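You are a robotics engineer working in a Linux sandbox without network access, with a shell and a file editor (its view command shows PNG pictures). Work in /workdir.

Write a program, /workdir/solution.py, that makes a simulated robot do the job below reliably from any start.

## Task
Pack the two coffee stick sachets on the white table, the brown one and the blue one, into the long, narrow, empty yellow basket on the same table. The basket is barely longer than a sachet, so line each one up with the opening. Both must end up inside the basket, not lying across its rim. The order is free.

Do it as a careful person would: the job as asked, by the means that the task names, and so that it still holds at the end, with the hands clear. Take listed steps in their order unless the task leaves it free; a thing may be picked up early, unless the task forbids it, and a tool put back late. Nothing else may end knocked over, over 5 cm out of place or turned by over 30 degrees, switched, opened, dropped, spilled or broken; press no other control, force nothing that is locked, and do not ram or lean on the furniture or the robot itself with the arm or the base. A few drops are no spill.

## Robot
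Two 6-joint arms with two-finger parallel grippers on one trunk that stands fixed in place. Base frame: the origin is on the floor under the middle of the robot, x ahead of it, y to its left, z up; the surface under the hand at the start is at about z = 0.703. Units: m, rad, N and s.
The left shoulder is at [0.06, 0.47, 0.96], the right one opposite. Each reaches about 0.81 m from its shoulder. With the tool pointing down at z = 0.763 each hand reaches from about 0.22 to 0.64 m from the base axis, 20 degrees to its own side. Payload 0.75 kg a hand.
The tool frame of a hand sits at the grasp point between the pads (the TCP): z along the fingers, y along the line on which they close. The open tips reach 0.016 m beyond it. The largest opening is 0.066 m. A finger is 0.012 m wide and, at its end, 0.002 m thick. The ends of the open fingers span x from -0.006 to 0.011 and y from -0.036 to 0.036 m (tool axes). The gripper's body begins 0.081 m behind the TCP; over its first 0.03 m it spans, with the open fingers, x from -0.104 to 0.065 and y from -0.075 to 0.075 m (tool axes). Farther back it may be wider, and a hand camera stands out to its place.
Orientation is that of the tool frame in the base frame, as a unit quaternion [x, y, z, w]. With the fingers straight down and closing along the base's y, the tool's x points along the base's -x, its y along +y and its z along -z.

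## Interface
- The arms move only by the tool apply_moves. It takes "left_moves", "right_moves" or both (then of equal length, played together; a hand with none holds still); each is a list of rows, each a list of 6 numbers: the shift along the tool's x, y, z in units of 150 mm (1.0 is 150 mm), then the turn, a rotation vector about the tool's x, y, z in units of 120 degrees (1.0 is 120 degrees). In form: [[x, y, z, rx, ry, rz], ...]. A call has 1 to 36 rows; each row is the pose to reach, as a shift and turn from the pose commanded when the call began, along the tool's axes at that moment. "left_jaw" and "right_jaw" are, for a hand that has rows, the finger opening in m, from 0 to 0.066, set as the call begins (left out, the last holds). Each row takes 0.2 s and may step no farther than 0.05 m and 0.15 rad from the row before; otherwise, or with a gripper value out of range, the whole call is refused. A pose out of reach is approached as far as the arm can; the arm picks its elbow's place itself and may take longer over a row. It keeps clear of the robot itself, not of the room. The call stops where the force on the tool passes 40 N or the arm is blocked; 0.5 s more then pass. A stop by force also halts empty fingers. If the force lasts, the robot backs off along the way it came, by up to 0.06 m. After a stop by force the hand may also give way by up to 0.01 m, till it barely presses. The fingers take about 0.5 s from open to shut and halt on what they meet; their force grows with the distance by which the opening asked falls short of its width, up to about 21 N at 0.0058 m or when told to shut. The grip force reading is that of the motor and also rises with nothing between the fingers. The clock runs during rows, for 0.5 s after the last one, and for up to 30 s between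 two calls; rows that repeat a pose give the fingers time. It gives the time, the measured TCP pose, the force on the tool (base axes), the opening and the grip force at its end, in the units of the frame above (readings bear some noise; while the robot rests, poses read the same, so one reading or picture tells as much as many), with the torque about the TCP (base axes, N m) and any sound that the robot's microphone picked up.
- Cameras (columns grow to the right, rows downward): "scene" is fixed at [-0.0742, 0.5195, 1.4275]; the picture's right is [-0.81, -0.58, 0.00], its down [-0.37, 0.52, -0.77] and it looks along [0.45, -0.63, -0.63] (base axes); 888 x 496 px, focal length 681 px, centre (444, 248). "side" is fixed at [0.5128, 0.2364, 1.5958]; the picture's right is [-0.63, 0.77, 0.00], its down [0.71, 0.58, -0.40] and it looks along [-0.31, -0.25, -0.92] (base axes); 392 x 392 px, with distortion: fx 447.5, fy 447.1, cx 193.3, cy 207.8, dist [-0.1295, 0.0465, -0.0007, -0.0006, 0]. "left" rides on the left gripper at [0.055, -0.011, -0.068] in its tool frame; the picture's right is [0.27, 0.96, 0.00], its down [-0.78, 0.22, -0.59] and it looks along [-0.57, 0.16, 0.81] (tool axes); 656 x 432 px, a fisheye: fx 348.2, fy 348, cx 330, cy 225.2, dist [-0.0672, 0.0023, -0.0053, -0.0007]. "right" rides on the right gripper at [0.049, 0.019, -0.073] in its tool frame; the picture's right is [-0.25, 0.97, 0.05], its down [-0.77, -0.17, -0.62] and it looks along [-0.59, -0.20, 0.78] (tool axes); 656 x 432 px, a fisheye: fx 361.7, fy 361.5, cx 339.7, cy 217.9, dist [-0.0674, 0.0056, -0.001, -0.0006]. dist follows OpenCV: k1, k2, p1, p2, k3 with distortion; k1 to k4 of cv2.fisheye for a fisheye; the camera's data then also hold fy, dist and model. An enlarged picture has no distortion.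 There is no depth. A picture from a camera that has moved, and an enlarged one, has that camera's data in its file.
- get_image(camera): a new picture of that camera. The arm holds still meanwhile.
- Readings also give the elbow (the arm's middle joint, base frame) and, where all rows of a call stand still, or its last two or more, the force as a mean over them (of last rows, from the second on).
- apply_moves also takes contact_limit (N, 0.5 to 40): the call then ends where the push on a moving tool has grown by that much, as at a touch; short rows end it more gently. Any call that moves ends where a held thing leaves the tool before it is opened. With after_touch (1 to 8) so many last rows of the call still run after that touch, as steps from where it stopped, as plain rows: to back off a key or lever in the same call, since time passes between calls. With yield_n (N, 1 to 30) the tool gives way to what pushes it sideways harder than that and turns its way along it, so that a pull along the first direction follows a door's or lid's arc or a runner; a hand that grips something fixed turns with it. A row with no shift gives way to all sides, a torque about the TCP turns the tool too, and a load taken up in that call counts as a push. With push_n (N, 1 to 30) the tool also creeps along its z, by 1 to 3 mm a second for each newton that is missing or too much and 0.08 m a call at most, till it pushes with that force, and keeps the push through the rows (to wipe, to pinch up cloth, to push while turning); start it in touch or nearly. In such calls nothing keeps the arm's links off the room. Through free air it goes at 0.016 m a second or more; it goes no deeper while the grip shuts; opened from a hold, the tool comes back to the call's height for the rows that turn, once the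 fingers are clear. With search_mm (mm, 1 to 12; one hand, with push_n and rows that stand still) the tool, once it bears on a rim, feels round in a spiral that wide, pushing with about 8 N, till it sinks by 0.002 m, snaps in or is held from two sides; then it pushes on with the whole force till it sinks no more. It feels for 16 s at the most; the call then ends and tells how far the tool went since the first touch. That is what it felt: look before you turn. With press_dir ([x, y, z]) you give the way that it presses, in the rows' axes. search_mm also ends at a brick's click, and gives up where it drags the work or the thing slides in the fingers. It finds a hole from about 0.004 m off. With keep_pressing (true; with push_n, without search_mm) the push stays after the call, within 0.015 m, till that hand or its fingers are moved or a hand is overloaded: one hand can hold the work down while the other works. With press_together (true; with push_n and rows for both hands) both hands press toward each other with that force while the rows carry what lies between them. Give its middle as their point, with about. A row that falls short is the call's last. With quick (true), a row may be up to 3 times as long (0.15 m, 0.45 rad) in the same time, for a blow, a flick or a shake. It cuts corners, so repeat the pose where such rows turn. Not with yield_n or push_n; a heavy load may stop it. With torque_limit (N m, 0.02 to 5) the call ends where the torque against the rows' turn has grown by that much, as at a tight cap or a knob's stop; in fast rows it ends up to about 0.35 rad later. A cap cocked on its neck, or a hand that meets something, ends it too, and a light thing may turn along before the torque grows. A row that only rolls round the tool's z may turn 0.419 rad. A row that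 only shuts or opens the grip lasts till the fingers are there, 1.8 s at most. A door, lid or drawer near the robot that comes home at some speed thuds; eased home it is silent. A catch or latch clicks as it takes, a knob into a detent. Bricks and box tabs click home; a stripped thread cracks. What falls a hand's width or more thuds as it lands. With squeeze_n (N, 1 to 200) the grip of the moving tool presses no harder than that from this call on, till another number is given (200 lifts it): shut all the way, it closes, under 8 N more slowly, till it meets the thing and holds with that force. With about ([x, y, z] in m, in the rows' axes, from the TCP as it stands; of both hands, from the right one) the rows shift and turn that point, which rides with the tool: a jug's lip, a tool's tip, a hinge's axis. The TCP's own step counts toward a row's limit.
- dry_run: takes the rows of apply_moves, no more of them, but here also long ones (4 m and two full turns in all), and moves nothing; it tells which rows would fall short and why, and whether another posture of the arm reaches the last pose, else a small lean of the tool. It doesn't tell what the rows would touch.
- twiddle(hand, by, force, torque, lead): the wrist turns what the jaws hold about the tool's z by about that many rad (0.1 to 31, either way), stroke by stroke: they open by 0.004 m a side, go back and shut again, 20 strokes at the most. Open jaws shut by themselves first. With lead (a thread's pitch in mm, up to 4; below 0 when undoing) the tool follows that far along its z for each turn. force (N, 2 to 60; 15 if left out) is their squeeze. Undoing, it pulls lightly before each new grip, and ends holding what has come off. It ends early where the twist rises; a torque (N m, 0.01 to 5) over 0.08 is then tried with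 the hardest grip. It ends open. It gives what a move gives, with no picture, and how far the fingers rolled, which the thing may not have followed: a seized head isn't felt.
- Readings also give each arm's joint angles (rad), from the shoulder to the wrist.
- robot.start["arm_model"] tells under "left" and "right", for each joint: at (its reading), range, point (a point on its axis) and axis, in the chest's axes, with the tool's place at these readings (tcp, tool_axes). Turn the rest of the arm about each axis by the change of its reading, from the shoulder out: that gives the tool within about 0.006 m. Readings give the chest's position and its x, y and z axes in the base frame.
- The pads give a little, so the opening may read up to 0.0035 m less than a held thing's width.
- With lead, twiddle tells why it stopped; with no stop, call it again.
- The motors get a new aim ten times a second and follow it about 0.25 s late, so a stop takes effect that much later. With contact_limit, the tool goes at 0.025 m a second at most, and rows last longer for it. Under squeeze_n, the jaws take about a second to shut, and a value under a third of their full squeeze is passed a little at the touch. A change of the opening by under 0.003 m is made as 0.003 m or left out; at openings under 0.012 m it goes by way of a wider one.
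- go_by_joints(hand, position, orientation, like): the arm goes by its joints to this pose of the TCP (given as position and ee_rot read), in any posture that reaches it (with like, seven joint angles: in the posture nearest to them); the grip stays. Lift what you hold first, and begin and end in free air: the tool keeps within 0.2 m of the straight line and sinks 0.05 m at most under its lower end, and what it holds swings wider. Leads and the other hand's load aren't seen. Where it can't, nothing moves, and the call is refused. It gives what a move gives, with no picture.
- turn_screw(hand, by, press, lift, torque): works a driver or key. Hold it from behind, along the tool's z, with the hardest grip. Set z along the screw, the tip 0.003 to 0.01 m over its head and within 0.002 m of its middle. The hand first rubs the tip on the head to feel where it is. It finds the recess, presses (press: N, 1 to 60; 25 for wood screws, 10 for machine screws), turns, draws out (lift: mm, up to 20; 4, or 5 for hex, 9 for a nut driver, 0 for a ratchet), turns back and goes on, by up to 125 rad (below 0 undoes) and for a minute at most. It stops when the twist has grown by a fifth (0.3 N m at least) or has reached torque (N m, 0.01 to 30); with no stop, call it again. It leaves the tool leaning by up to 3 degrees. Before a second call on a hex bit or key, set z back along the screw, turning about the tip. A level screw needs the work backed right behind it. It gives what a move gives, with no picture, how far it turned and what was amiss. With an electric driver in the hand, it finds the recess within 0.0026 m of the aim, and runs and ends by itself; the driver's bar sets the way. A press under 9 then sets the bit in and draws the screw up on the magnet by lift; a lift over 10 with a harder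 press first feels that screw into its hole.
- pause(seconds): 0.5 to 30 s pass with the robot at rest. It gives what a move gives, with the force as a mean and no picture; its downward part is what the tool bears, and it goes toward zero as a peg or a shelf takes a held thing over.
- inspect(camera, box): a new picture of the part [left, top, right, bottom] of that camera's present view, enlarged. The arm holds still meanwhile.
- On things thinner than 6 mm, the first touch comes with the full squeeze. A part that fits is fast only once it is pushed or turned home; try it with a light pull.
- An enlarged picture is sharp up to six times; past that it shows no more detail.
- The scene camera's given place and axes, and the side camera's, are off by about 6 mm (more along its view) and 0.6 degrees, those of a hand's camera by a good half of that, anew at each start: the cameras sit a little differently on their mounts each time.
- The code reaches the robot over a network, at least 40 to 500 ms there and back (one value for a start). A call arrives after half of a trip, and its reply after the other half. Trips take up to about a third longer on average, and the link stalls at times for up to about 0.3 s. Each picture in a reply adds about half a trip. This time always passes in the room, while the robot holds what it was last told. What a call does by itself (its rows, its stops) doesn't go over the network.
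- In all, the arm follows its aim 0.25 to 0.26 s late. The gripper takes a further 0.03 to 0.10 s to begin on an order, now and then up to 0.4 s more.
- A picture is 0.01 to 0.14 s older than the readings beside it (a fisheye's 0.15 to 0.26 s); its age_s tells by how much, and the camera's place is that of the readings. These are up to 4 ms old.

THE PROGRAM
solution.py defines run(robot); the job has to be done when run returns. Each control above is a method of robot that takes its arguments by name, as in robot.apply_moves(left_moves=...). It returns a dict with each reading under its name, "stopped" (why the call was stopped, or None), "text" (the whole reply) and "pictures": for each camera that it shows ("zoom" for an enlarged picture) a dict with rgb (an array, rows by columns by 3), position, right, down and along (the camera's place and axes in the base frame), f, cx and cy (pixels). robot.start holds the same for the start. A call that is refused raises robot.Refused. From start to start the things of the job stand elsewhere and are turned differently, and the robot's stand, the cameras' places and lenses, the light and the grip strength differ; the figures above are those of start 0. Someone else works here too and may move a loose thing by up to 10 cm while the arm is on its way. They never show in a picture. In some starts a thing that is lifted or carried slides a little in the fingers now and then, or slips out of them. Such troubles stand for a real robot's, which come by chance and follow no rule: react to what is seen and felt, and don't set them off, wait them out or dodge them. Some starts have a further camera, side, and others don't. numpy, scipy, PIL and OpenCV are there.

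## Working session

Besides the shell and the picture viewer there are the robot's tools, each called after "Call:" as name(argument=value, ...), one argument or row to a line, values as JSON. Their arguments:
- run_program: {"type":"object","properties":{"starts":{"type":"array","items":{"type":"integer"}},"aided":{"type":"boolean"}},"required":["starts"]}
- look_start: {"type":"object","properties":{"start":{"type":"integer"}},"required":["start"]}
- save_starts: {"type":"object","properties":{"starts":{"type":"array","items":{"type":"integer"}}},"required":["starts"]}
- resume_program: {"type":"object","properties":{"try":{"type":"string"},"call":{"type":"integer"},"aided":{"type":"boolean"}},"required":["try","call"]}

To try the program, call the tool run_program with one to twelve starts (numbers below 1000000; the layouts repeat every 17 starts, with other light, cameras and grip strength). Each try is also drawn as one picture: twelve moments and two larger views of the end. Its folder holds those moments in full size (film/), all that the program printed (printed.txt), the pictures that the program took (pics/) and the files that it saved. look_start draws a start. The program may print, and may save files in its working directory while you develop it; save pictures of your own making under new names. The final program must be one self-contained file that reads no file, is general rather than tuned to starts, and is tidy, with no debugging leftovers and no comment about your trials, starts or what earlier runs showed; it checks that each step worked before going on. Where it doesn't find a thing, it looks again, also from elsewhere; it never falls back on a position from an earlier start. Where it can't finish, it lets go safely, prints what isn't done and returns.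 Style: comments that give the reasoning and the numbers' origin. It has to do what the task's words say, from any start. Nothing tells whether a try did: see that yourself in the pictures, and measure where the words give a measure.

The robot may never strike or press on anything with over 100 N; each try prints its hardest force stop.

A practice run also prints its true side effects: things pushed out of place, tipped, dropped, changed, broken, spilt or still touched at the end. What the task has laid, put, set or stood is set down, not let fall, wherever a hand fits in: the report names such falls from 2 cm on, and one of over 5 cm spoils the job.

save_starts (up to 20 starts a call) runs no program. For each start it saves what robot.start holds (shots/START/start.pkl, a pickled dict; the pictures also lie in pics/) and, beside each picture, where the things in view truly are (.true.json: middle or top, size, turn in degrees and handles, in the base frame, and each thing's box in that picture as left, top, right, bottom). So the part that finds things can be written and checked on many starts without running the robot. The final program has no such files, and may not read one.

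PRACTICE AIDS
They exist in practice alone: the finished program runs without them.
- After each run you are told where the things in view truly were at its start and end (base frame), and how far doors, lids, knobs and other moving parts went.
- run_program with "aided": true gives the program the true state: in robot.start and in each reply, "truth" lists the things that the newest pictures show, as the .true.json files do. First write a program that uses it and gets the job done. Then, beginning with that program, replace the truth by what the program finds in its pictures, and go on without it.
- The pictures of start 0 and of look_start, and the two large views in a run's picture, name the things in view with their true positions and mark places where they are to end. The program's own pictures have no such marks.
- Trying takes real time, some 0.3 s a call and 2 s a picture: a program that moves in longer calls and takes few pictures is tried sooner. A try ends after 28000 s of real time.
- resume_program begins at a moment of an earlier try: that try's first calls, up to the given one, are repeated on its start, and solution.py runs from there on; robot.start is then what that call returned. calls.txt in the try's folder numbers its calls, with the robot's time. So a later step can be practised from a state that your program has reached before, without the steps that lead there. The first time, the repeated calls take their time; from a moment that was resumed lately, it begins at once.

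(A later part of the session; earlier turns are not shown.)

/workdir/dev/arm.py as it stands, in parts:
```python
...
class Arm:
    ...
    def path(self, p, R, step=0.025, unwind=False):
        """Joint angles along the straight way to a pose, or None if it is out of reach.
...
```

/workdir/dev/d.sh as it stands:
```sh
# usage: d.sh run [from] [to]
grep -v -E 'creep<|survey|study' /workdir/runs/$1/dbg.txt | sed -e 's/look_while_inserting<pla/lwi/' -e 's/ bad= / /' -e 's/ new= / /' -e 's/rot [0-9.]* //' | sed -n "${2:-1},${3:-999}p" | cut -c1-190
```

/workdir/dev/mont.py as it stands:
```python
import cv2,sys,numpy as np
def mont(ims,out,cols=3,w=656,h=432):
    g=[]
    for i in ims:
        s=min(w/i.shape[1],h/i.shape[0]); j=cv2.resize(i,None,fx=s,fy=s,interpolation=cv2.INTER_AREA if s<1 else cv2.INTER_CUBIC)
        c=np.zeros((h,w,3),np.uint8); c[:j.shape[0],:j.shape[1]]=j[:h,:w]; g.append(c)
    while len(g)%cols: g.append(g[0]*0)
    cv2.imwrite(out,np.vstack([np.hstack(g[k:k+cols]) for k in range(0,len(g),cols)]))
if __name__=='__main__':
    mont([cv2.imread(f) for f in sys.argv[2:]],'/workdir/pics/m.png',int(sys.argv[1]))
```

Call:
run_program(
  starts=[5,6,15,16],
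  aided=true,
)

```text
start 5: the program ran to its end; ended at 126 s after 103 calls; force stops 0; side effects: none; picture: runs/011_start5/film.png
truly, at the start (base frame, m): coffee stick middle [0.382, 0.171, 0.722], turned -109.0 degrees; yellow basket middle [0.365, -0.003, 0.731], turned 177.0 degrees; coffee stick middle [0.385, 0.191, 0.717], turned -113.0 degrees; green noodle cooker cook key middle [0.436, -0.132, 0.963], slid to -0.0 (shut 0.0, open 0.003); green noodle cooker water key middle [0.437, -0.187, 0.963], slid to -0.0 (shut 0.0, open 0.003); green noodle cooker stop key middle [0.439, -0.242, 0.963], slid to -0.0 (shut 0.0, open 0.003); green noodle cooker middle [0.457, -0.187, 0.831], turned -88.0 degrees; blue plate middle [0.383, 0.183, 0.713], turned 162.0 degrees; green noodle cooker tank middle [0.603, -0.183, 0.85], turned -88.0 degrees; bowl lid carton middle [0.681, 0.132, 1.113], turned -178.0 degrees; napkin box middle [0.692, 0.132, 0.858], turned -178.0 degrees; blackout curtain middle [0.387, 0.663, 1.229], its own corners [[0.826, 0.672, 0.052], [-0.019, 0.652, 0.047], [-0.057, 0.651, 2.413], [0.79, 0.674, 2.419]], 1% lying open; bag with spare napkins middle [0.642, 0.123, 1.317]; paper cup carton middle [0.751, -0.186, 0.941], turned -88.0 degrees
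truly, at the end (base frame, m): coffee stick middle [0.366, -0.005, 0.71], turned -93.0 degrees; yellow basket middle [0.365, -0.002, 0.731], turned 177.0 degrees; coffee stick middle [0.366, -0.001, 0.718], turned -93.0 degrees; green noodle cooker stop key middle [0.439, -0.242, 0.963], slid to -0.0 (shut 0.0, open 0.003); green noodle cooker water key middle [0.437, -0.187, 0.963], slid to -0.0 (shut 0.0, open 0.003); blue plate middle [0.382, 0.183, 0.713], turned 161.0 degrees; green noodle cooker cook key middle [0.436, -0.132, 0.963], slid to -0.0 (shut 0.0, open 0.003); kettle switch middle [0.472, -0.471, 0.977], turned to 0.0 degrees (shut 0.0, open 14.0); bowl lid carton middle [0.681, 0.132, 1.113], turned -178.0 degrees; napkin box middle [0.692, 0.132, 0.858], turned -178.0 degrees; green noodle cooker middle [0.457, -0.187, 0.831], turned -88.0 degrees; electric kettle middle [0.547, -0.448, 1.03], turned -163.0 degrees; kettle lid middle [0.569, -0.443, 1.108], turned to -0.0 degrees (shut 0.0, open 82.0); black tea box middle [0.469, -0.572, 0.953], turned -163.0 degrees; kettle base middle [0.572, -0.441, 0.95], turned -163.0 degrees
truly, parts that move: green noodle cooker cook key slides from 0 (shut) to 3 (open) mm: -0 at the start, -0 to -0 on the way, -0 at the end; green noodle cooker water key slides from 0 (shut) to 3 (open) mm: -0 at the start, -0 to -0 on the way, -0 at the end; green noodle cooker stop key slides from 0 (shut) to 3 (open) mm: -0 at the start, -0 to -0 on the way, -0 at the end; kettle switch turns from 0 (shut) to 14 (open) degrees: 0 at the start, 0 to 0 on the way, 0 at the end; kettle lid turns from 0 (shut) to 82 (open) degrees: -0 at the start, -0 to -0 on the way, -0 at the end
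Both sachets lie in the basket.

start 6: the program ran to its end; ended at 253 s after 159 calls; force stops 0; side effects: none; picture: runs/011_start6/film.png
truly, at the start (base frame, m): coffee stick middle [0.472, 0.144, 0.705], turned -87.0 degrees; yellow basket middle [0.441, -0.005, 0.721], turned -2.0 degrees; coffee stick middle [0.471, 0.165, 0.702], turned -88.0 degrees; green noodle cooker cook key middle [0.509, -0.117, 0.953], slid to -0.0 (shut 0.0, open 0.003); green noodle cooker water key middle [0.512, -0.172, 0.953], slid to -0.0 (shut 0.0, open 0.003); blue plate middle [0.471, 0.157, 0.704], turned -177.0 degrees; green noodle cooker stop key middle [0.515, -0.227, 0.953], slid to -0.0 (shut 0.0, open 0.003); bowl lid carton middle [0.747, 0.154, 1.067], turned -177.0 degrees; napkin box middle [0.756, 0.154, 0.83], turned -177.0 degrees; green noodle cooker middle [0.532, -0.171, 0.822], turned -87.0 degrees; bulk barley tea box middle [0.461, 0.422, 0.553], turned -90.0 degrees
truly, at the end (base frame, m): coffee stick middle [0.438, -0.017, 0.701], turned -89.0 degrees; yellow basket middle [0.439, -0.004, 0.721], turned -2.0 degrees; coffee stick middle [0.44, -0.016, 0.708], turned -91.0 degrees; blue plate middle [0.482, 0.154, 0.704], turned -177.0 degrees; green noodle cooker stop key middle [0.515, -0.227, 0.953], slid to -0.0 (shut 0.0, open 0.003); green noodle cooker water key middle [0.512, -0.172, 0.953], slid to -0.0 (shut 0.0, open 0.003); green noodle cooker cook key middle [0.509, -0.117, 0.953], slid to -0.0 (shut 0.0, open 0.003); bowl lid carton middle [0.747, 0.154, 1.067], turned -177.0 degrees; kettle switch middle [0.554, -0.455, 0.967], turned to 0.0 degrees (shut 0.0, open 14.0); napkin box middle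 [0.756, 0.154, 0.83], turned -177.0 degrees
truly, parts that move: green noodle cooker cook key slides from 0 (shut) to 3 (open) mm: -0 at the start, -0 to -0 on the way, -0 at the end; green noodle cooker water key slides from 0 (shut) to 3 (open) mm: -0 at the start, -0 to -0 on the way, -0 at the end; green noodle cooker stop key slides from 0 (shut) to 3 (open) mm: -0 at the start, -0 to -0 on the way, -0 at the end; kettle switch turns from 0 (shut) to 14 (open) degrees: 0 at the start, 0 to 0 on the way, 0 at the end
Trying again: the fingers did not close on the brown sachet alone.
Trying again: the fingers did not close on the blue sachet alone.
Both sachets lie in the basket.

start 15: the program ran to its end; ended at 289 s after 205 calls; force stops 0; side effects: none; picture: runs/011_start15/film.png
truly, at the start (base frame, m): coffee stick middle [0.438, 0.096, 0.717], turned -101.0 degrees; yellow basket middle [0.505, -0.058, 0.73], turned -166.0 degrees; coffee stick middle [0.442, 0.117, 0.712], turned -101.0 degrees; green noodle cooker cook key middle [0.457, -0.177, 0.962], slid to -0.0 (shut 0.0, open 0.003); green noodle cooker water key middle [0.457, -0.232, 0.962], slid to -0.0 (shut 0.0, open 0.003); green noodle cooker stop key middle [0.457, -0.287, 0.962], slid to -0.0 (shut 0.0, open 0.003); green noodle cooker middle [0.477, -0.232, 0.831], turned -90.0 degrees; blue plate middle [0.441, 0.115, 0.713], turned 169.0 degrees; green noodle cooker tank middle [0.623, -0.232, 0.85], turned -90.0 degrees; bowl lid carton middle [0.711, 0.081, 1.075], turned 180.0 degrees; napkin box middle [0.72, 0.081, 0.839], turned 180.0 degrees; bag with spare napkins middle [0.67, 0.074, 1.277]; kettle switch middle [0.484, -0.516, 0.976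], turned to 0.0 degrees (shut 0.0, open 14.0); electric kettle middle [0.559, -0.496, 1.029], turned -165.0 degrees
truly, at the end (base frame, m): coffee stick middle [0.438, 0.096, 0.717], turned -101.0 degrees; yellow basket middle [0.505, -0.058, 0.73], turned -166.0 degrees; coffee stick middle [0.442, 0.117, 0.712], turned -101.0 degrees; green noodle cooker water key middle [0.457, -0.232, 0.962], slid to -0.0 (shut 0.0, open 0.003); green noodle cooker stop key middle [0.457, -0.287, 0.962], slid to -0.0 (shut 0.0, open 0.003); green noodle cooker cook key middle [0.457, -0.177, 0.962], slid to -0.0 (shut 0.0, open 0.003); blue plate middle [0.441, 0.115, 0.713], turned 169.0 degrees; bowl lid carton middle [0.711, 0.081, 1.075], turned 180.0 degrees; green noodle cooker middle [0.477, -0.232, 0.831], turned -90.0 degrees; kettle switch middle [0.484, -0.516, 0.976], turned to 0.0 degrees (shut 0.0, open 14.0); napkin box middle [0.72, 0.081, 0.839], turned 180.0 degrees; electric kettle middle [0.559, -0.496, 1.029], turned -165.0 degrees; kettle lid middle [0.581, -0.491, 1.108], turned to -0.0 degrees (shut 0.0, open 82.0)
truly, parts that move: green noodle cooker cook key slides from 0 (shut) to 3 (open) mm: -0 at the start, -0 to -0 on the way, -0 at the end; green noodle cooker water key slides from 0 (shut) to 3 (open) mm: -0 at the start, -0 to -0 on the way, -0 at the end; green noodle cooker stop key slides from 0 (shut) to 3 (open) mm: -0 at the start, -0 to -0 on the way, -0 at the end; kettle switch turns from 0 (shut) to 14 (open) degrees: 0 at the start, 0 to 0 on the way, 0 at the end; kettle lid turns from 0 (shut) to 82 (open) degrees: -0 at the start, -0 to -0 on the way, -0 at the end
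Trying again: the basket is out of the arm's reach.
Trying again: the basket is out of the arm's reach.
Trying again: the basket is out of the arm's reach.
Trying again: the basket is out of the arm's reach.
Trying again: the basket is out of the arm's reach.
Trying again: the basket is out of the arm's reach.
Trying again: the basket is out of the arm's reach.
Trying again: the basket is out of the arm's reach.
Trying again: the basket is out of the arm's reach.
Trying again: the basket is out of the arm's reach.
Trying again: the basket is out of the arm's reach.
Trying again: the basket is out of the arm's reach.
Trying again: the basket is out of the arm's reach.
Trying again: the basket is out of the arm's reach.
Trying again: the basket is out of the arm's reach.
Trying again: the basket is out of the arm's reach.
Not in the basket: the brown and the blue sachet.

start 16: the program ran to its end; ended at 168 s after 138 calls; force stops 0; side effects: none; picture: runs/011_start16/film.png
truly, at the start (base frame, m): coffee stick middle [0.366, 0.181, 0.728], turned 87.0 degrees; yellow basket middle [0.471, 0.022, 0.734], turned 20.0 degrees; coffee stick middle [0.375, 0.167, 0.722], turned -18.0 degrees; green noodle cooker cook key middle [0.428, -0.103, 0.965], slid to -0.0 (shut 0.0, open 0.003); green noodle cooker water key middle [0.434, -0.157, 0.965], slid to -0.0 (shut 0.0, open 0.003); bowl lid carton middle [0.653, 0.179, 1.089], turned -174.0 degrees; green noodle cooker middle [0.454, -0.155, 0.834], turned -84.0 degrees; blue plate middle [0.366, 0.175, 0.715], turned 178.0 degrees; bag with spare napkins middle [0.615, 0.169, 1.289]; napkin box middle [0.663, 0.18, 0.849], turned -174.0 degrees; green noodle cooker tank middle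 [0.599, -0.141, 0.853], turned -84.0 degrees; blackout curtain middle [0.32, 0.687, 1.232], its own corners [[0.758, 0.728, 0.054], [-0.084, 0.646, 0.05], [-0.122, 0.642, 2.415], [0.721, 0.728, 2.422]], 1% lying open
truly, at the end (base frame, m): coffee stick middle [0.473, 0.013, 0.713], turned 110.0 degrees; yellow basket middle [0.466, 0.03, 0.734], turned 20.0 degrees; coffee stick middle [0.471, 0.022, 0.721], turned -70.0 degrees; green noodle cooker stop key middle [0.439, -0.212, 0.965], slid to -0.0 (shut 0.0, open 0.003); blue plate middle [0.366, 0.175, 0.715], turned 178.0 degrees; green noodle cooker water key middle [0.434, -0.157, 0.965], slid to -0.0 (shut 0.0, open 0.003); green noodle cooker cook key middle [0.428, -0.103, 0.965], slid to -0.0 (shut 0.0, open 0.003); bowl lid carton middle [0.65, 0.167, 1.089], turned -169.0 degrees; napkin box middle [0.662, 0.177, 0.849], turned -173.0 degrees; kettle switch middle [0.489, -0.438, 0.979], turned to 0.0 degrees (shut 0.0, open 14.0); black tea box middle [0.463, -0.524, 0.956], turned -174.0 degrees; green noodle cooker middle [0.454, -0.155, 0.834], turned -84.0 degrees; electric kettle middle [0.562, -0.41, 1.032], turned -159.0 degrees; kettle lid middle [0.583, -0.402, 1.111], turned to -0.0 degrees (shut 0.0, open 82.0); bag with spare napkins middle [0.613, 0.154, 1.289]; kettle base middle [0.586, -0.401, 0.953], turned -159.0 degrees
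truly, parts that move: green noodle cooker cook key slides from 0 (shut) to 3 (open) mm: -0 at the start, -0 to -0 on the way, -0 at the end; green noodle cooker water key slides from 0 (shut) to 3 (open) mm: -0 at the start, -0 to -0 on the way, -0 at the end; kettle switch turns from 0 (shut) to 14 (open) degrees: 0 at the start, 0 to 0 on the way, 0 at the end; green noodle cooker stop key slides from 0 (shut) to 3 (open) mm: -0 at the start, -0 to -0 on the way, -0 at the end; kettle lid turns from 0 (shut) to 82 (open) degrees: -0 at the start, -0 to -0 on the way, -0 at the end
Trying again: the sachet is not where it was seen.
Both sachets lie in the basket.
```

```bash
cd /workdir && grep -v -E 'creep<' runs/011_start16/dbg.txt | sed -e 's/look_while_inserting<pla/lwi/' -e 's/ bad= / /' -e 's/ new= / /' -e 's/rot [0-9.]* //' | cut -c1-170; echo; sh dev/d.sh 011_start6 | grep -v -E 'plan|lwi'
```

```text
V0 c7 survey<check_basket fit=ba,bl,br,pl br 360 184 23 0.04 -0.01 0.00 bl 371 170 22 1.32 0.01 -0.00 true 366 181 23 t6;375 167 17 t6
V1 c10 check_basket fit=ba,br,pl bad=bl br 372 191 26 -0.03 -0.07 -0.01 true 366 181 23 t6;375 167 17 t6
PACKED []
V2 c12 survey fit=ba,bl,br,pl br 372 190 26 -0.03 -0.08 -0.01 bl 381 176 22 1.27 -0.00 0.00 true 366 181 23 t6;375 167 17 t6
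V3 c15 study fit=ba,bl,br,fi,pl br 369 187 24 -0.01 -0.08 -0.01 bl 378 174 18 1.29 0.05 -0.04 true 366 181 23 t6;375 167 17 t6
   grip 20.0 -> 20.3 0.1
V4 c17 study fit=ba,bl,br,fi,pl br 368 187 24 -0.01 -0.08 -0.01 bl 378 173 18 1.29 0.06 -0.05 true 366 181 23 t6;375 167 17 t6
V5 c21 study fit=ba,bl,br,pl br 370 185 24 -0.01 -0.08 0.00 bl 380 172 17 1.29 0.06 -0.08 true 366 181 23 t6;375 167 17 t6
V6 c24 study fit=ba,bl,br,pl br 371 185 23 -0.01 -0.08 -0.00 bl 380 172 18 1.29 0.05 -0.15 true 366 181 23 t6;375 167 17 t6
GRASP brown 1.00 -0.01 0.08 (0.015, 0.0, 0.0) cpu 0.3 L 113.3 wall 57/68
   grip 31.2 -> 30.8 0.0
V7 c29 pick fit=ba,bl,br,pl br 371 185 23 -0.01 -0.09 -0.01 bl 380 171 17 1.29 0.05 -0.14 true 366 181 23 t6;375 167 17 t6
V8 c33 pick fit=ba,br,pl bad=bl br 371 185 23 -0.01 -0.09 -0.03 true 366 181 23 t6;375 167 17 t6
   go pick z 38.1 err 1.2 -0.7 -1.0 q 0.61 0.65 -2.34 w 30.8 
   grip 0.0 -> 19.5 7.0
   grip 0.0 -> 19.5 7.1
   go pick z 51.7 err 1.3 -0.3 -0.0 q 0.58 0.68 -2.36 w 19.5 
V9 c39 pick fit=ba,bl,br,pl held -12.8 0.0 11.5 | 0.00 -0.00 0.00 rel -32.6 211.4 44.5 true -27.7 213.5 45.0 tilt 6 dyaw -22 B 471 22 705 t0 R145/0.8
V10 c41 pick fit=ba,bl,br,pl held -12.7 0.1 12.4 | -0.00 -0.02 -0.01 rel -30.3 210.1 86.9 true -25.8 212.7 89.0 tilt 7 dyaw -22 B 471 22 705 t0
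   plan lean 0.40 0.35@42 0.20@25 0.05@24 wall 57/68 cpu 0.1
   go travel<place z 117.8 err 0.3 -2.8 -4.3 q 0.79 0.64 -1.81 w 19.5 
V11 c47 place fit=ba,br,pl held -13.0 0.0 12.5 | 0.00 -0.02 -0.02 rel 19.9 -1.2 99.5 true 19.9 -1.2 101.0 tilt 32 dyaw -9 B 471 22 705 t0
   plan lean 0.40 0.35@42 0.15@29 0.05@26 wall 56/68 cpu 0.1
   go travel<place z 118.3 err -1.4 2.1 -4.6 q 0.77 0.61 -1.82 w 19.5 
V12 c55 lwi fit=ba,br,pl held -13.2 0.0 12.7 | 0.00 -0.02 -0.02 rel -0.3 0.8 67.9 true -1.5 1.7 68.0 tilt 33 dyaw -10 B 471 22 705 t0 R14/0.9
   go place z 57.0 err -0.9 2.5 -0.9 q 0.92 0.64 -2.00 w 19.5 
   go place z 47.5 err -0.5 2.0 -1.8 q 0.98 0.72 -2.10 w 19.5 
V13 c58 place fit=ba,br held -13.2 0.0 12.7 | 0.00 -0.02 -0.02 rel 0.3 -11.1 33.0 true 0.1 -10.8 33.0 tilt 25 dyaw 0 B 471 22 705 t0 R0/0.8
   grip 26.3 -> 26.5 0.1
V14 c64 check_basket fit=ba,pl bad=br,bl true 475 11 8 t0;375 167 17 t6
PACKED ['brown']
   go travel<survey z 263.4 err -0.5 -1.3 4.8 q 0.24 1.11 -2.03 w 65.9 
V15 c66 survey fit=ba,bl,pl bl 381 170 17 1.28 0.04 -0.13 true 475 11 8 t0;375 167 17 t6
V16 c70 study fit=ba,bl,pl bl 382 170 17 1.28 0.04 -0.15 true 475 11 8 t0;375 167 17 t6
   go travel<study z 131.7 err -3.6 -1.3 -4.1 q 0.67 1.37 -1.35 w 65.9 
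V17 c73 study fit=ba,bl,pl bl 382 170 17 1.27 0.04 -0.14 true 475 11 8 t0;375 167 17 t6
GRASP blue 0.29 0.96 -0.04 (0.015, 0.0, 0.0) cpu 0.2 L 114.3 wall 73/73
   grip 31.4 -> 30.4 0.1
V18 c78 pick fit=ba,bl,pl bl 382 170 17 1.27 0.04 -0.15 true 475 11 8 t0;375 167 17 t6
V19 c82 pick fit=bl,pl bl 382 169 17 1.27 0.05 -0.14 true 475 11 8 t0;375 167 17 t6
V20 c86 pick fit=ba,bl,pl bl 383 169 16 1.27 0.05 -0.14 true 475 11 8 t0;375 167 17 t6
V21 c90 pick fit=bl,pl bad=ba bl 383 169 16 1.27 0.05 -0.14 true 475 11 8 t0;375 167 17 t6
   go pick z 26.5 err 1.4 -0.2 -0.6 q 0.63 0.54 -1.06 w 30.4 
   grip 0.0 -> 19.5 7.1
   grip 0.0 -> 19.5 7.6
   go pick z 41.8 err -0.4 -0.8 -1.1 q 0.59 0.57 -1.05 w 19.5 
V22 c96 pick fit=ba,bl,pl held -13.3 0.2 13.1 | 0.01 -0.07 0.01 rel -49.0 164.6 82.4 true -47.1 166.5 86.0 tilt 7 dyaw 52 B 469 27 705 t0
   plan lean 0.20 0.35@45 0.20@27 0.05@18 wall 72/73 cpu 0.1
V23 c103 place fit=ba,bl,pl held -13.0 0.5 12.6 | 0.00 -0.03 0.02 rel 19.6 2.2 100.5 true 19.4 3.4 102.0 tilt 24 dyaw -4 B 469 27 705 t0
   plan lean 0.20 0.35@45 0.20@27 0.05@18 wall 72/73 cpu 0.1
V24 c112 lwi fit=ba,bl,pl held -13.0 0.6 12.6 | 0.00 -0.03 0.02 rel -1.5 0.7 67.8 true -1.5 1.6 70.0 tilt 23 dyaw -3 B 467 26 705 t0 R158/0.5
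   go place z 57.6 err -0.5 2.5 -1.6 q 0.99 0.92 -1.83 w 19.5 
   go place z 38.9 err 0.1 1.7 -1.8 q 1.09 1.02 -1.97 w 19.5 
V25 c115 place fit=ba,bl held -17.7 0.5 13.6 | -0.01 -0.01 0.02 rel -3.9 -8.3 22.4 true 0.7 -6.7 25.0 tilt 10 dyaw -1 B 467 26 705 t0
   grip 26.4 -> 26.5 0.2
V26 c121 check_basket fit=ba,br,pl bad=bl br 481 7 30 0.35 -0.00 -0.00 true 473 13 8 t0;471 22 16 t0
PACKED ['brown']
   go travel<survey z 262.6 err -1.8 0.7 5.1 q 0.23 1.11 -2.01 w 65.9 
V27 c123 survey fit=ba,pl bad=bl true 473 13 8 t0;471 22 16 t0
V28 c125 survey fit=ba,pl bad=bl true 473 13 8 t0;471 22 16 t0
   go travel<survey z 312.6 err 1.4 1.4 -6.8 q 0.47 1.41 -2.04 w 65.9 
V29 c127 survey fit=ba,bl,pl bl 459 18 14 3.50 -0.00 -0.01 true 473 13 8 t0;471 22 16 t0
   go travel<study z 127.4 err 3.7 5.2 -0.2 q 0.76 0.91 -1.90 w 65.9 
V30 c130 study fit=ba,pl true 473 13 8 t0;471 22 16 t0
V31 c133 study fit=ba,pl bad=bl true 473 13 8 t0;471 22 16 t0
SETBACK the sachet is not where it was seen
V32 c137 check_basket fit=ba,bl,br,pl new=bl br 483 8 30 0.35 0.03 -0.00 bl 481 26 12 0.34 0.01 0.00 true 473 13 8 t0;471 22 16 t0
PACKED ['brown', 'blue']

V1 c10 check_basket fit=ba,bl,br,pl br 467 146 12 0.06 0.01 -0.08 bl 465 166 10 3.20 0.01 0.03 true 472 144 12 t12;471 165 9 t0
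PACKED []
   grip 20.0 -> 20.2 0.1
GRASP brown 1.00 0.05 -0.01 (0.015, 0.0, 0.0) cpu 0.3 L 108.3 wall 62/64
   grip 26.8 -> 26.6 0.0
V7 c29 pick fit=ba,bl,br,pl br 473 148 12 0.04 0.01 -0.17 bl 472 168 9 3.18 -0.01 0.06 true 472 144 12 t12;471 165 9 t0
V8 c33 pick fit=ba,bl,br,pl br 473 148 12 0.04 0.00 -0.19 bl 472 169 9 3.18 0.00 0.04 true 472 144 12 t12;471 165 9 t0
   go pick z 25.7 err 3.0 -1.8 5.4 q 0.89 0.81 -2.64 w 26.6 
   grip 0.0 -> 0.0 4.8
   grip 0.0 -> 0.0 5.1
   grip 26.8 -> 26.6 0.1
SETBACK the fingers did not close on the brown sachet alone
V9 c42 check_basket fit=ba,bl,br bad=pl br 472 148 12 0.05 -0.00 -0.19 bl 471 169 9 3.19 0.01 0.07 true 474 153 11 t11;472 174 10 t0
PACKED []
GRASP blue 1.00 0.09 -0.01 (0.015, 0.0, 0.0) cpu 0.3 L 108.7 wall 63/64
   grip 26.9 -> 27.0 0.1
V13 c55 pick fit=ba,bl,br,pl br 475 156 12 0.10 -0.00 -0.12 bl 474 177 8 0.09 0.01 -0.01 true 474 153 11 t11;472 174 10 t0
V14 c59 pick fit=ba,bl,br,pl br 475 156 11 0.09 0.01 -0.13 bl 473 177 8 0.09 0.02 0.01 true 474 153 11 t11;472 174 10 t0
   go pick z 21.6 err 3.4 -2.1 6.6 q 0.92 0.96 -2.45 w 26.6 
   grip 0.0 -> 0.0 8.1
   grip 0.0 -> 0.0 8.4
   grip 26.9 -> 27.0 0.0
SETBACK the fingers did not close on the blue sachet alone
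V15 c68 check_basket fit=ba,bl,br,pl br 475 156 11 0.09 0.00 -0.14 bl 474 177 8 0.09 0.01 0.01 true 477 150 11 t11;475 171 9 t0
PACKED []
GRASP brown 1.00 0.10 0.00 (0.015, 0.0, 0.0) cpu 0.3 L 108.3 wall 63/64
   grip 26.8 -> 27.4 0.2
V19 c81 pick fit=ba,bl,br,pl br 476 155 11 0.10 0.00 -0.15 bl 475 176 8 0.10 0.01 0.01 true 477 150 11 t11;475 171 9 t0
V20 c83 pick fit=ba,bl,br,pl br 476 155 11 0.10 0.01 -0.14 bl 475 176 8 0.10 0.01 -0.05 true 477 150 11 t11;475 171 9 t0
   go pick z 23.4 err 2.0 -1.1 6.0 q 0.91 0.84 -2.54 w 27.4 
   grip 0.0 -> 18.7 4.9
   grip 0.0 -> 18.7 5.3
   go pick z 44.9 err 1.4 -1.7 -0.7 q 0.88 0.86 -2.54 w 19.1 
V21 c89 pick fit=ba,bl,br,pl new=bl,pl held -9.2 0.3 18.2 | 0.00 -0.03 -0.01 rel 41.3 156.1 77.4 true 40.7 156.2 79.0 tilt 10 dyaw 7 B 441 -5 693 t0
V22 c95 place fit=ba,bl,br,pl held -9.0 0.5 18.3 | 0.01 -0.04 -0.01 rel 18.7 3.5 97.3 true 17.9 4.5 98.0 tilt 26 dyaw -5 B 441 -5 693 t0
   go place z 51.7 err -0.8 2.6 -0.9 q 0.92 0.48 -2.07 w 19.1 
   go place z 45.6 err -1.8 2.5 -0.7 q 0.96 0.59 -2.26 w 18.7 
V25 c107 place fit=ba,br,pl held -9.1 0.5 18.4 | 0.01 -0.04 -0.01 rel -0.8 -13.1 27.1 true -2.7 -12.1 27.0 tilt 24 dyaw -4 B 439 -5 693 t0 R47/1.0
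   grip 25.4 -> 24.8 0.0
V26 c113 check_basket fit=ba,bl,br,pl br 444 -12 11 -0.02 0.12 -0.00 bl 482 168 8 0.11 0.01 -0.08 true 440 -16 8 t0;480 165 9 t0
PACKED ['brown']
GRASP blue 0.99 0.11 -0.01 (0.015, 0.0, 0.0) cpu 0.2 L 108.6 wall 64/65
   grip 30.4 -> 29.5 0.1
V30 c126 pick fit=ba,bl,pl bl 482 168 8 0.11 0.01 -0.06 true 440 -16 8 t0;480 165 9 t0
V31 c128 pick fit=ba,bl,pl bl 482 168 8 0.11 0.01 -0.03 true 440 -16 8 t0;480 165 9 t0
V32 c130 pick fit=ba,bl,pl bl 482 168 8 0.11 0.01 -0.01 true 440 -16 8 t0;480 165 9 t0
   go pick z 20.3 err 2.3 -1.2 1.0 q 0.95 0.95 -2.44 w 29.9 
   grip 0.0 -> 18.7 5.6
   grip 0.0 -> 18.7 5.7
   go pick z 37.2 err 0.5 -0.5 -1.0 q 0.92 0.98 -2.45 w 18.7 
V33 c136 pick fit=ba,bl,pl held -12.0 0.1 13.7 | 0.01 -0.04 -0.00 rel 37.4 172.4 78.6 true 38.7 170.0 80.0 tilt 0 dyaw 8 B 439 -4 693 t0
V34 c142 place fit=ba,bl,pl held -11.4 0.3 12.5 | 0.00 -0.03 0.00 rel 20.4 1.1 98.7 true 20.0 1.6 98.0 tilt 26 dyaw -5 B 439 -4 693 t0
   go place z 50.3 err 0.8 0.5 -0.1 q 0.96 0.61 -2.17 w 18.7 
   go place z 44.5 err 1.3 -0.7 1.6 q 0.99 0.66 -2.24 w 18.7 
V36 c152 place fit=ba,bl,pl held -11.4 0.3 12.5 | 0.00 -0.03 0.00 rel 0.5 -11.7 31.9 true -1.8 -11.0 31.0 tilt 21 dyaw -4 B 439 -4 693 t0 R156/0.6
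   grip 25.4 -> 25.9 0.0
V37 c158 check_basket fit=ba,bl,pl bad=br bl 445 -12 12 3.12 -0.01 -0.00 true 438 -17 8 t0;440 -16 15 t0
PACKED ['brown', 'blue']
```

View /workdir/runs/011_start16/film.png

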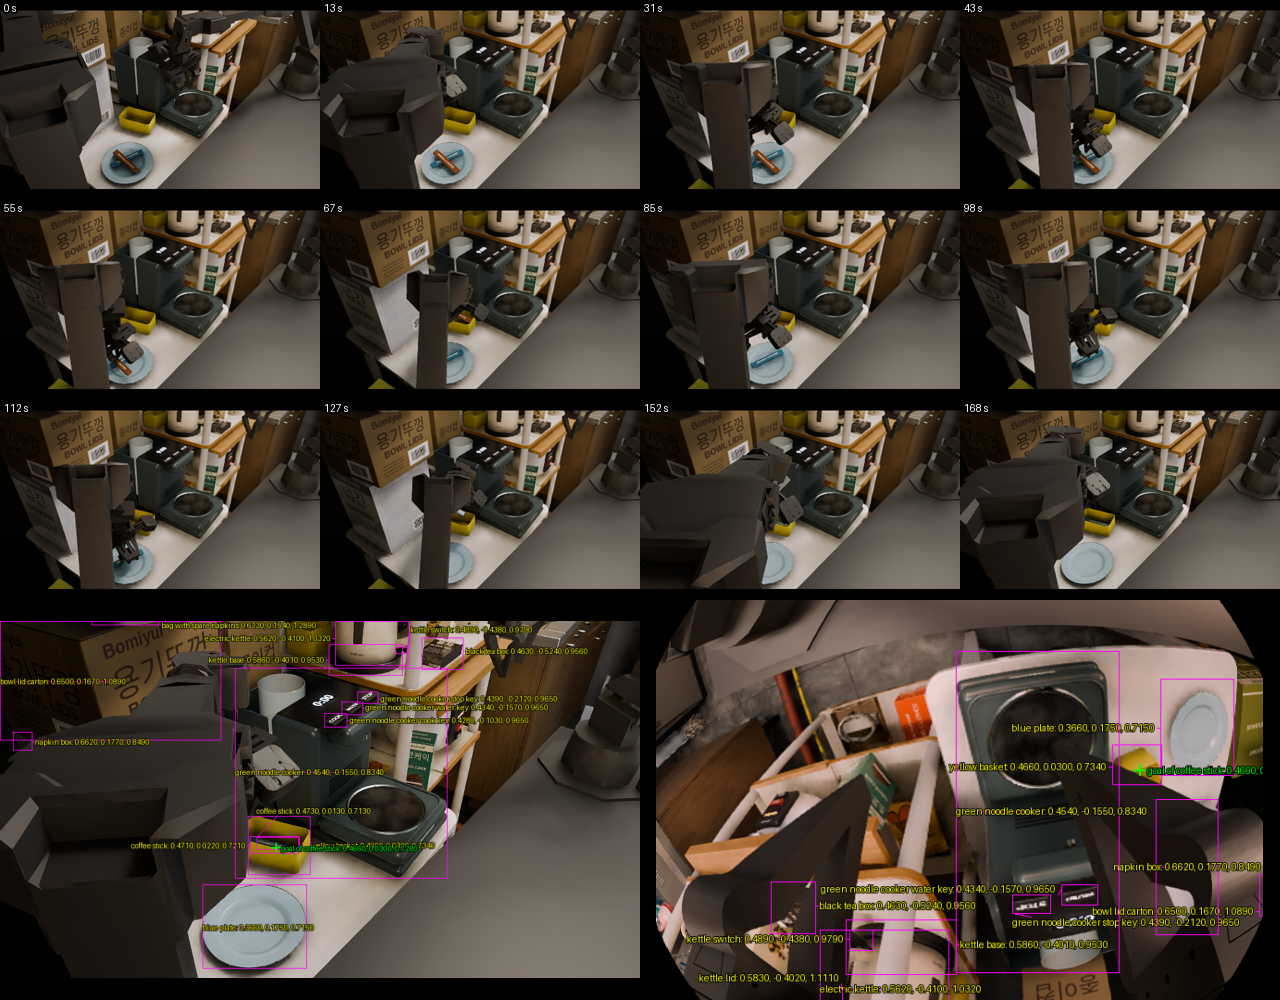

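```bash
cd /workdir && cat > dev/mv.py <<'E'
"""when did things move"""
import pickle,sys,numpy as np
for run in sys.argv[1:]:
    L=pickle.load(open('/workdir/runs/'+run+'/log.pkl','rb')); last={}; o=[]
    for i,(n,k,r) in enumerate(L):
        for t in r.get('truth') or []:
            if t['name']=='coffee stick': continue
            x=np.r_[np.array(t['centre'])*1e3,t.get('yaw',0)]
            if t['name'] in last:
                j,y=last[t['name']]; d=x-y; d[3]=(d[3]+180)%360-180
                if np.abs(d).max()>2.5: o.append('%s c%d-%d %s'%(t['name'][-8:],j,i,np.round(d).astype(int).tolist()))
                else: x=y
            last[t['name']]=i,x
    print(run,'; '.join(o))
E
python dev/mv.py 011_start16 011_start6; python - <<'E'
import pickle,glob,json,numpy as np
L=pickle.load(open('runs/011_start16/log.pkl','rb'))
print([ (n,list(r.get('pictures',{})),len(r.get('truth') or [])) for n,k,r in L[1:9]])
for t in L[0][2]['truth']:
    if 'carton' in t['name'] or 'napkin' in t['name']: print(t)
print(L[0][2]['left_position'],L[0][2]['right_position'])
for s in range(17):
    T={}
    for f in glob.glob(f'shots/{s}/**/*.true.json',recursive=True):
        j=json.load(open(f)); j=j if isinstance(j,list) else j['things']
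        for t in j: T[t['name']]=t
    st=pickle.load(open(f'shots/{s}/start.pkl','rb'))
    print(s,'basket',T['yellow basket']['centre'][:2],'plate',T['blue plate']['centre'][:2],[(round(T[n]['centre'][0]-T[n]['size'][0]/2,3),round(T[n]['centre'][1]-T[n]['size'][1]/2,3)) for n in('bowl lid carton','napkin box') if n in T],np.round(st['left_position'],2),np.round(st['right_position'],2))
E
```

```text
011_start16 d carton c2-3 [-3, -12, 0, 5]; pkin box c2-3 [-1, -3, 0, 1];  napkins c2-3 [-2, -15, 0, 0]; w basket c58-59 [-2, 5, 0, 0]; w basket c115-116 [-3, 2, 0, 0]
011_start6 ue plate c34-35 [3, -2, 0, -1]; ue plate c36-37 [-1, 8, 0, 1]; ue plate c59-60 [3, -1, 0, 0]; ue plate c60-61 [-2, 12, 0, 0]; ue plate c62-63 [2, -13, 0, 0]; ue plate c83-84 [3, -3, 0, 0]; ue plate c130-131 [2, -3, 0, 0]
[('apply_moves', [], 12), ('apply_moves', [], 15), ('apply_moves', [], 14), ('apply_moves', [], 14), ('apply_moves', [], 14), ('apply_moves', [], 16), ('get_image', ['left'], 16), ('dry_run', [], 16)]
{'name': 'bowl lid carton', 'centre': [0.653, 0.179, 1.089], 'size': [0.242, 0.234, 0.192], 'yaw': -174.0, 'tilt': 0, 'foot_top_z': [0.993, 1.185]}
{'name': 'bag with spare napkins', 'centre': [0.615, 0.169, 1.289], 'corners': [[0.77, 0.142, 1.291], [0.766, 0.229, 1.244], [0.484, 0.228, 1.215], [0.496, 0.088, 1.306]], 'top_z': 1.464}
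{'name': 'napkin box', 'centre': [0.663, 0.18, 0.849], 'size': [0.216, 0.227, 0.288], 'yaw': -174.0, 'tilt': 0, 'foot_top_z': [0.705, 0.993]}
[0.4311, 0.3252, 1.0617] [0.2885, -0.0037, 0.9469]
0 basket [0.366, -0.005] plate [0.388, 0.141] [(0.53, 0.026), (0.558, 0.02)] [0.42 0.35 0.97] [ 0.35 -0.03  0.98]
1 basket [0.375, 0.01] plate [0.424, 0.195] [(0.574, 0.077), (0.608, 0.082)] [0.33 0.26 1.07] [ 0.35 -0.01  0.98]
2 basket [0.402, -0.048] plate [0.394, 0.1] [(0.528, -0.058), (0.57, -0.051)] [0.37 0.19 0.99] [ 0.28 -0.07  1.04]
3 basket [0.399, -0.049] plate [0.383, 0.105] [(0.539, -0.024), (0.571, -0.027)] [0.42 0.24 0.98] [ 0.35 -0.07  1.  ]
4 basket [0.44, 0.058] plate [0.346, 0.203] [(0.51, 0.07), (0.549, 0.078)] [0.31 0.37 1.07] [ 0.35 -0.02  0.99]
5 basket [0.365, -0.003] plate [0.383, 0.183] [(0.549, 0.027), (0.581, 0.016)] [0.39 0.33 1.04] [ 0.35 -0.    0.97]
6 basket [0.441, -0.005] plate [0.471, 0.157] [(0.615, 0.048), (0.658, 0.051)] [0.41 0.28 0.96] [ 0.29 -0.04  1.06]
7 basket [0.413, -0.016] plate [0.429, 0.122] [(0.596, -0.012), (0.619, -0.022)] [0.35 0.22 0.99] [ 0.35 -0.05  0.99]
8 basket [0.435, -0.047] plate [0.442, 0.128] [(0.587, -0.032)] [0.31 0.17 1.08] [ 0.34 -0.11  1.04]
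9 basket [0.421, 0.071] plate [0.375, 0.253] [(0.54, 0.131), (0.564, 0.121)] [0.34 0.46 0.98] [0.29 0.02 1.  ]
10 basket [0.424, -0.044] plate [0.386, 0.102] [(0.525, -0.053), (0.561, -0.048)] [0.31 0.17 1.07] [ 0.28 -0.06  1.08]
11 basket [0.388, -0.008] plate [0.411, 0.17] [(0.55, -0.004), (0.579, -0.014)] [0.42 0.24 0.99] [ 0.35 -0.05  0.99]
12 basket [0.361, 0.029] plate [0.397, 0.175] [(0.536, 0.039), (0.567, 0.026)] [0.41 0.32 1.01] [ 0.29 -0.02  1.07]
13 basket [0.405, 0.071] plate [0.361, 0.237] [(0.53, 0.097), (0.564, 0.1)] [0.39 0.43 1.02] [0.29 0.03 0.93]
14 basket [0.368, 0.028] plate [0.348, 0.207] [(0.496, 0.048), (0.527, 0.045)] [0.36 0.43 1.03] [0.29 0.   0.94]
15 basket [0.505, -0.058] plate [0.441, 0.115] [(0.576, -0.026), (0.621, -0.022)] [0.41 0.23 0.99] [ 0.34 -0.11  1.  ]
16 basket [0.471, 0.022] plate [0.366, 0.175] [(0.532, 0.062), (0.555, 0.066)] [0.43 0.33 1.06] [ 0.29 -0.    0.95]
```

```bash
cd /workdir && python dev/mv.py $(ls runs | grep -E '^(003|006|010)') | grep -o -E '^[0-9a-z_]*|(carton|kin box|napkins| cooker) c[^;]*' | tr '\n' ' '; echo; python - <<'E'
import pickle,glob,json,numpy as np,os
R={}
for d in glob.glob('shots/*'):
    T=[]
    for f in glob.glob(d+'/**/*.true.json',recursive=True):
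        j=json.load(open(f)); T+=j if isinstance(j,list) else j['things']
    R[int(os.path.basename(d))]=T
for d in glob.glob('runs/006_*'): R[int(d.split('start')[1])]=[t for _,_,r in pickle.load(open(d+'/log.pkl','rb'))[:4] for t in r['truth']]
for s in sorted(R,key=lambda s:(s%17,s)):
    T=R[s]; S=list({tuple(t['centre']):t for t in T if t['name']=='coffee stick'}.values())[:2]; P=[t for t in T if t['name']=='blue plate']
    if len(S)<2 or not P: continue
    P=P[0]; a=np.radians(S[0]['yaw']); u=np.array([np.cos(a),np.sin(a)])
    if s%17 in(5,6,12,15,11): print(s%17,s,'size',S[0]['size'],'plate',P['size'],[(round(1e3*(np.array(t['centre'][:2])-P['centre'][:2])@u),round(1e3*(t['centre'][2]-P['foot_top_z'][0])),t['tilt'],t['yaw']) for t in S])
E
```

```text
003_start0 003_start11 003_start6 006_start19 006_start20 006_start21 006_start22 006_start24 006_start25 006_start26 006_start29 006_start30 006_start31 006_start32 006_start33 010_start0 010_start1 010_start11 010_start5 
5 5 size [0.021, 0.112, 0.007] plate [0.174, 0.174, 0.02] [(12, 19, 20, -109.0), (-8, 14, 7, -113.0)]
5 22 size [0.021, 0.112, 0.007] plate [0.174, 0.174, 0.02] [(12, 19, 20, -109.0), (-8, 14, 7, -113.0)]
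5 50002 size [0.021, 0.112, 0.007] plate [0.174, 0.174, 0.02] [(12, 19, 20, -109.0), (-8, 14, 7, -113.0)]
6 6 size [0.02, 0.112, 0.007] plate [0.188, 0.188, 0.021] [(13, 12, 12, -87.0), (-8, 9, 0, -88.0)]
6 23 size [0.02, 0.112, 0.007] plate [0.188, 0.188, 0.021] [(13, 12, 12, -87.0), (-8, 9, 0, -88.0)]
6 50003 size [0.02, 0.112, 0.007] plate [0.188, 0.188, 0.021] [(13, 12, 12, -87.0), (-8, 9, 0, -88.0)]
11 11 size [0.021, 0.116, 0.008] plate [0.175, 0.175, 0.02] [(7, 23, 6, 100.0), (8, 16, 6, -83.0)]
11 28 size [0.021, 0.116, 0.008] plate [0.175, 0.175, 0.02] [(7, 23, 6, 100.0), (8, 16, 6, -83.0)]
11 45 size [0.021, 0.116, 0.008] plate [0.175, 0.175, 0.02] [(7, 23, 6, 100.0), (8, 16, 6, -83.0)]
12 12 size [0.021, 0.113, 0.008] plate [0.166, 0.166, 0.019] [(9, 20, 24, -101.0), (-7, 16, 6, -101.0)]
12 29 size [0.021, 0.113, 0.008] plate [0.166, 0.166, 0.019] [(9, 20, 24, -101.0), (-7, 16, 6, -101.0)]
15 15 size [0.021, 0.112, 0.007] plate [0.182, 0.182, 0.021] [(19, 15, 13, -101.0), (-2, 10, 0, -101.0)]
15 32 size [0.021, 0.112, 0.007] plate [0.182, 0.182, 0.021] [(19, 15, 13, -101.0), (-2, 10, 0, -101.0)]
15 1001 size [0.021, 0.112, 0.007] plate [0.182, 0.182, 0.021] [(19, 15, 13, -101.0), (-2, 10, 0, -101.0)]
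```

```bash
cd /workdir && python dev/mont.py 2 runs/011_start16/v{25,26,30,32}.jpg
```

```text
(no output)
```

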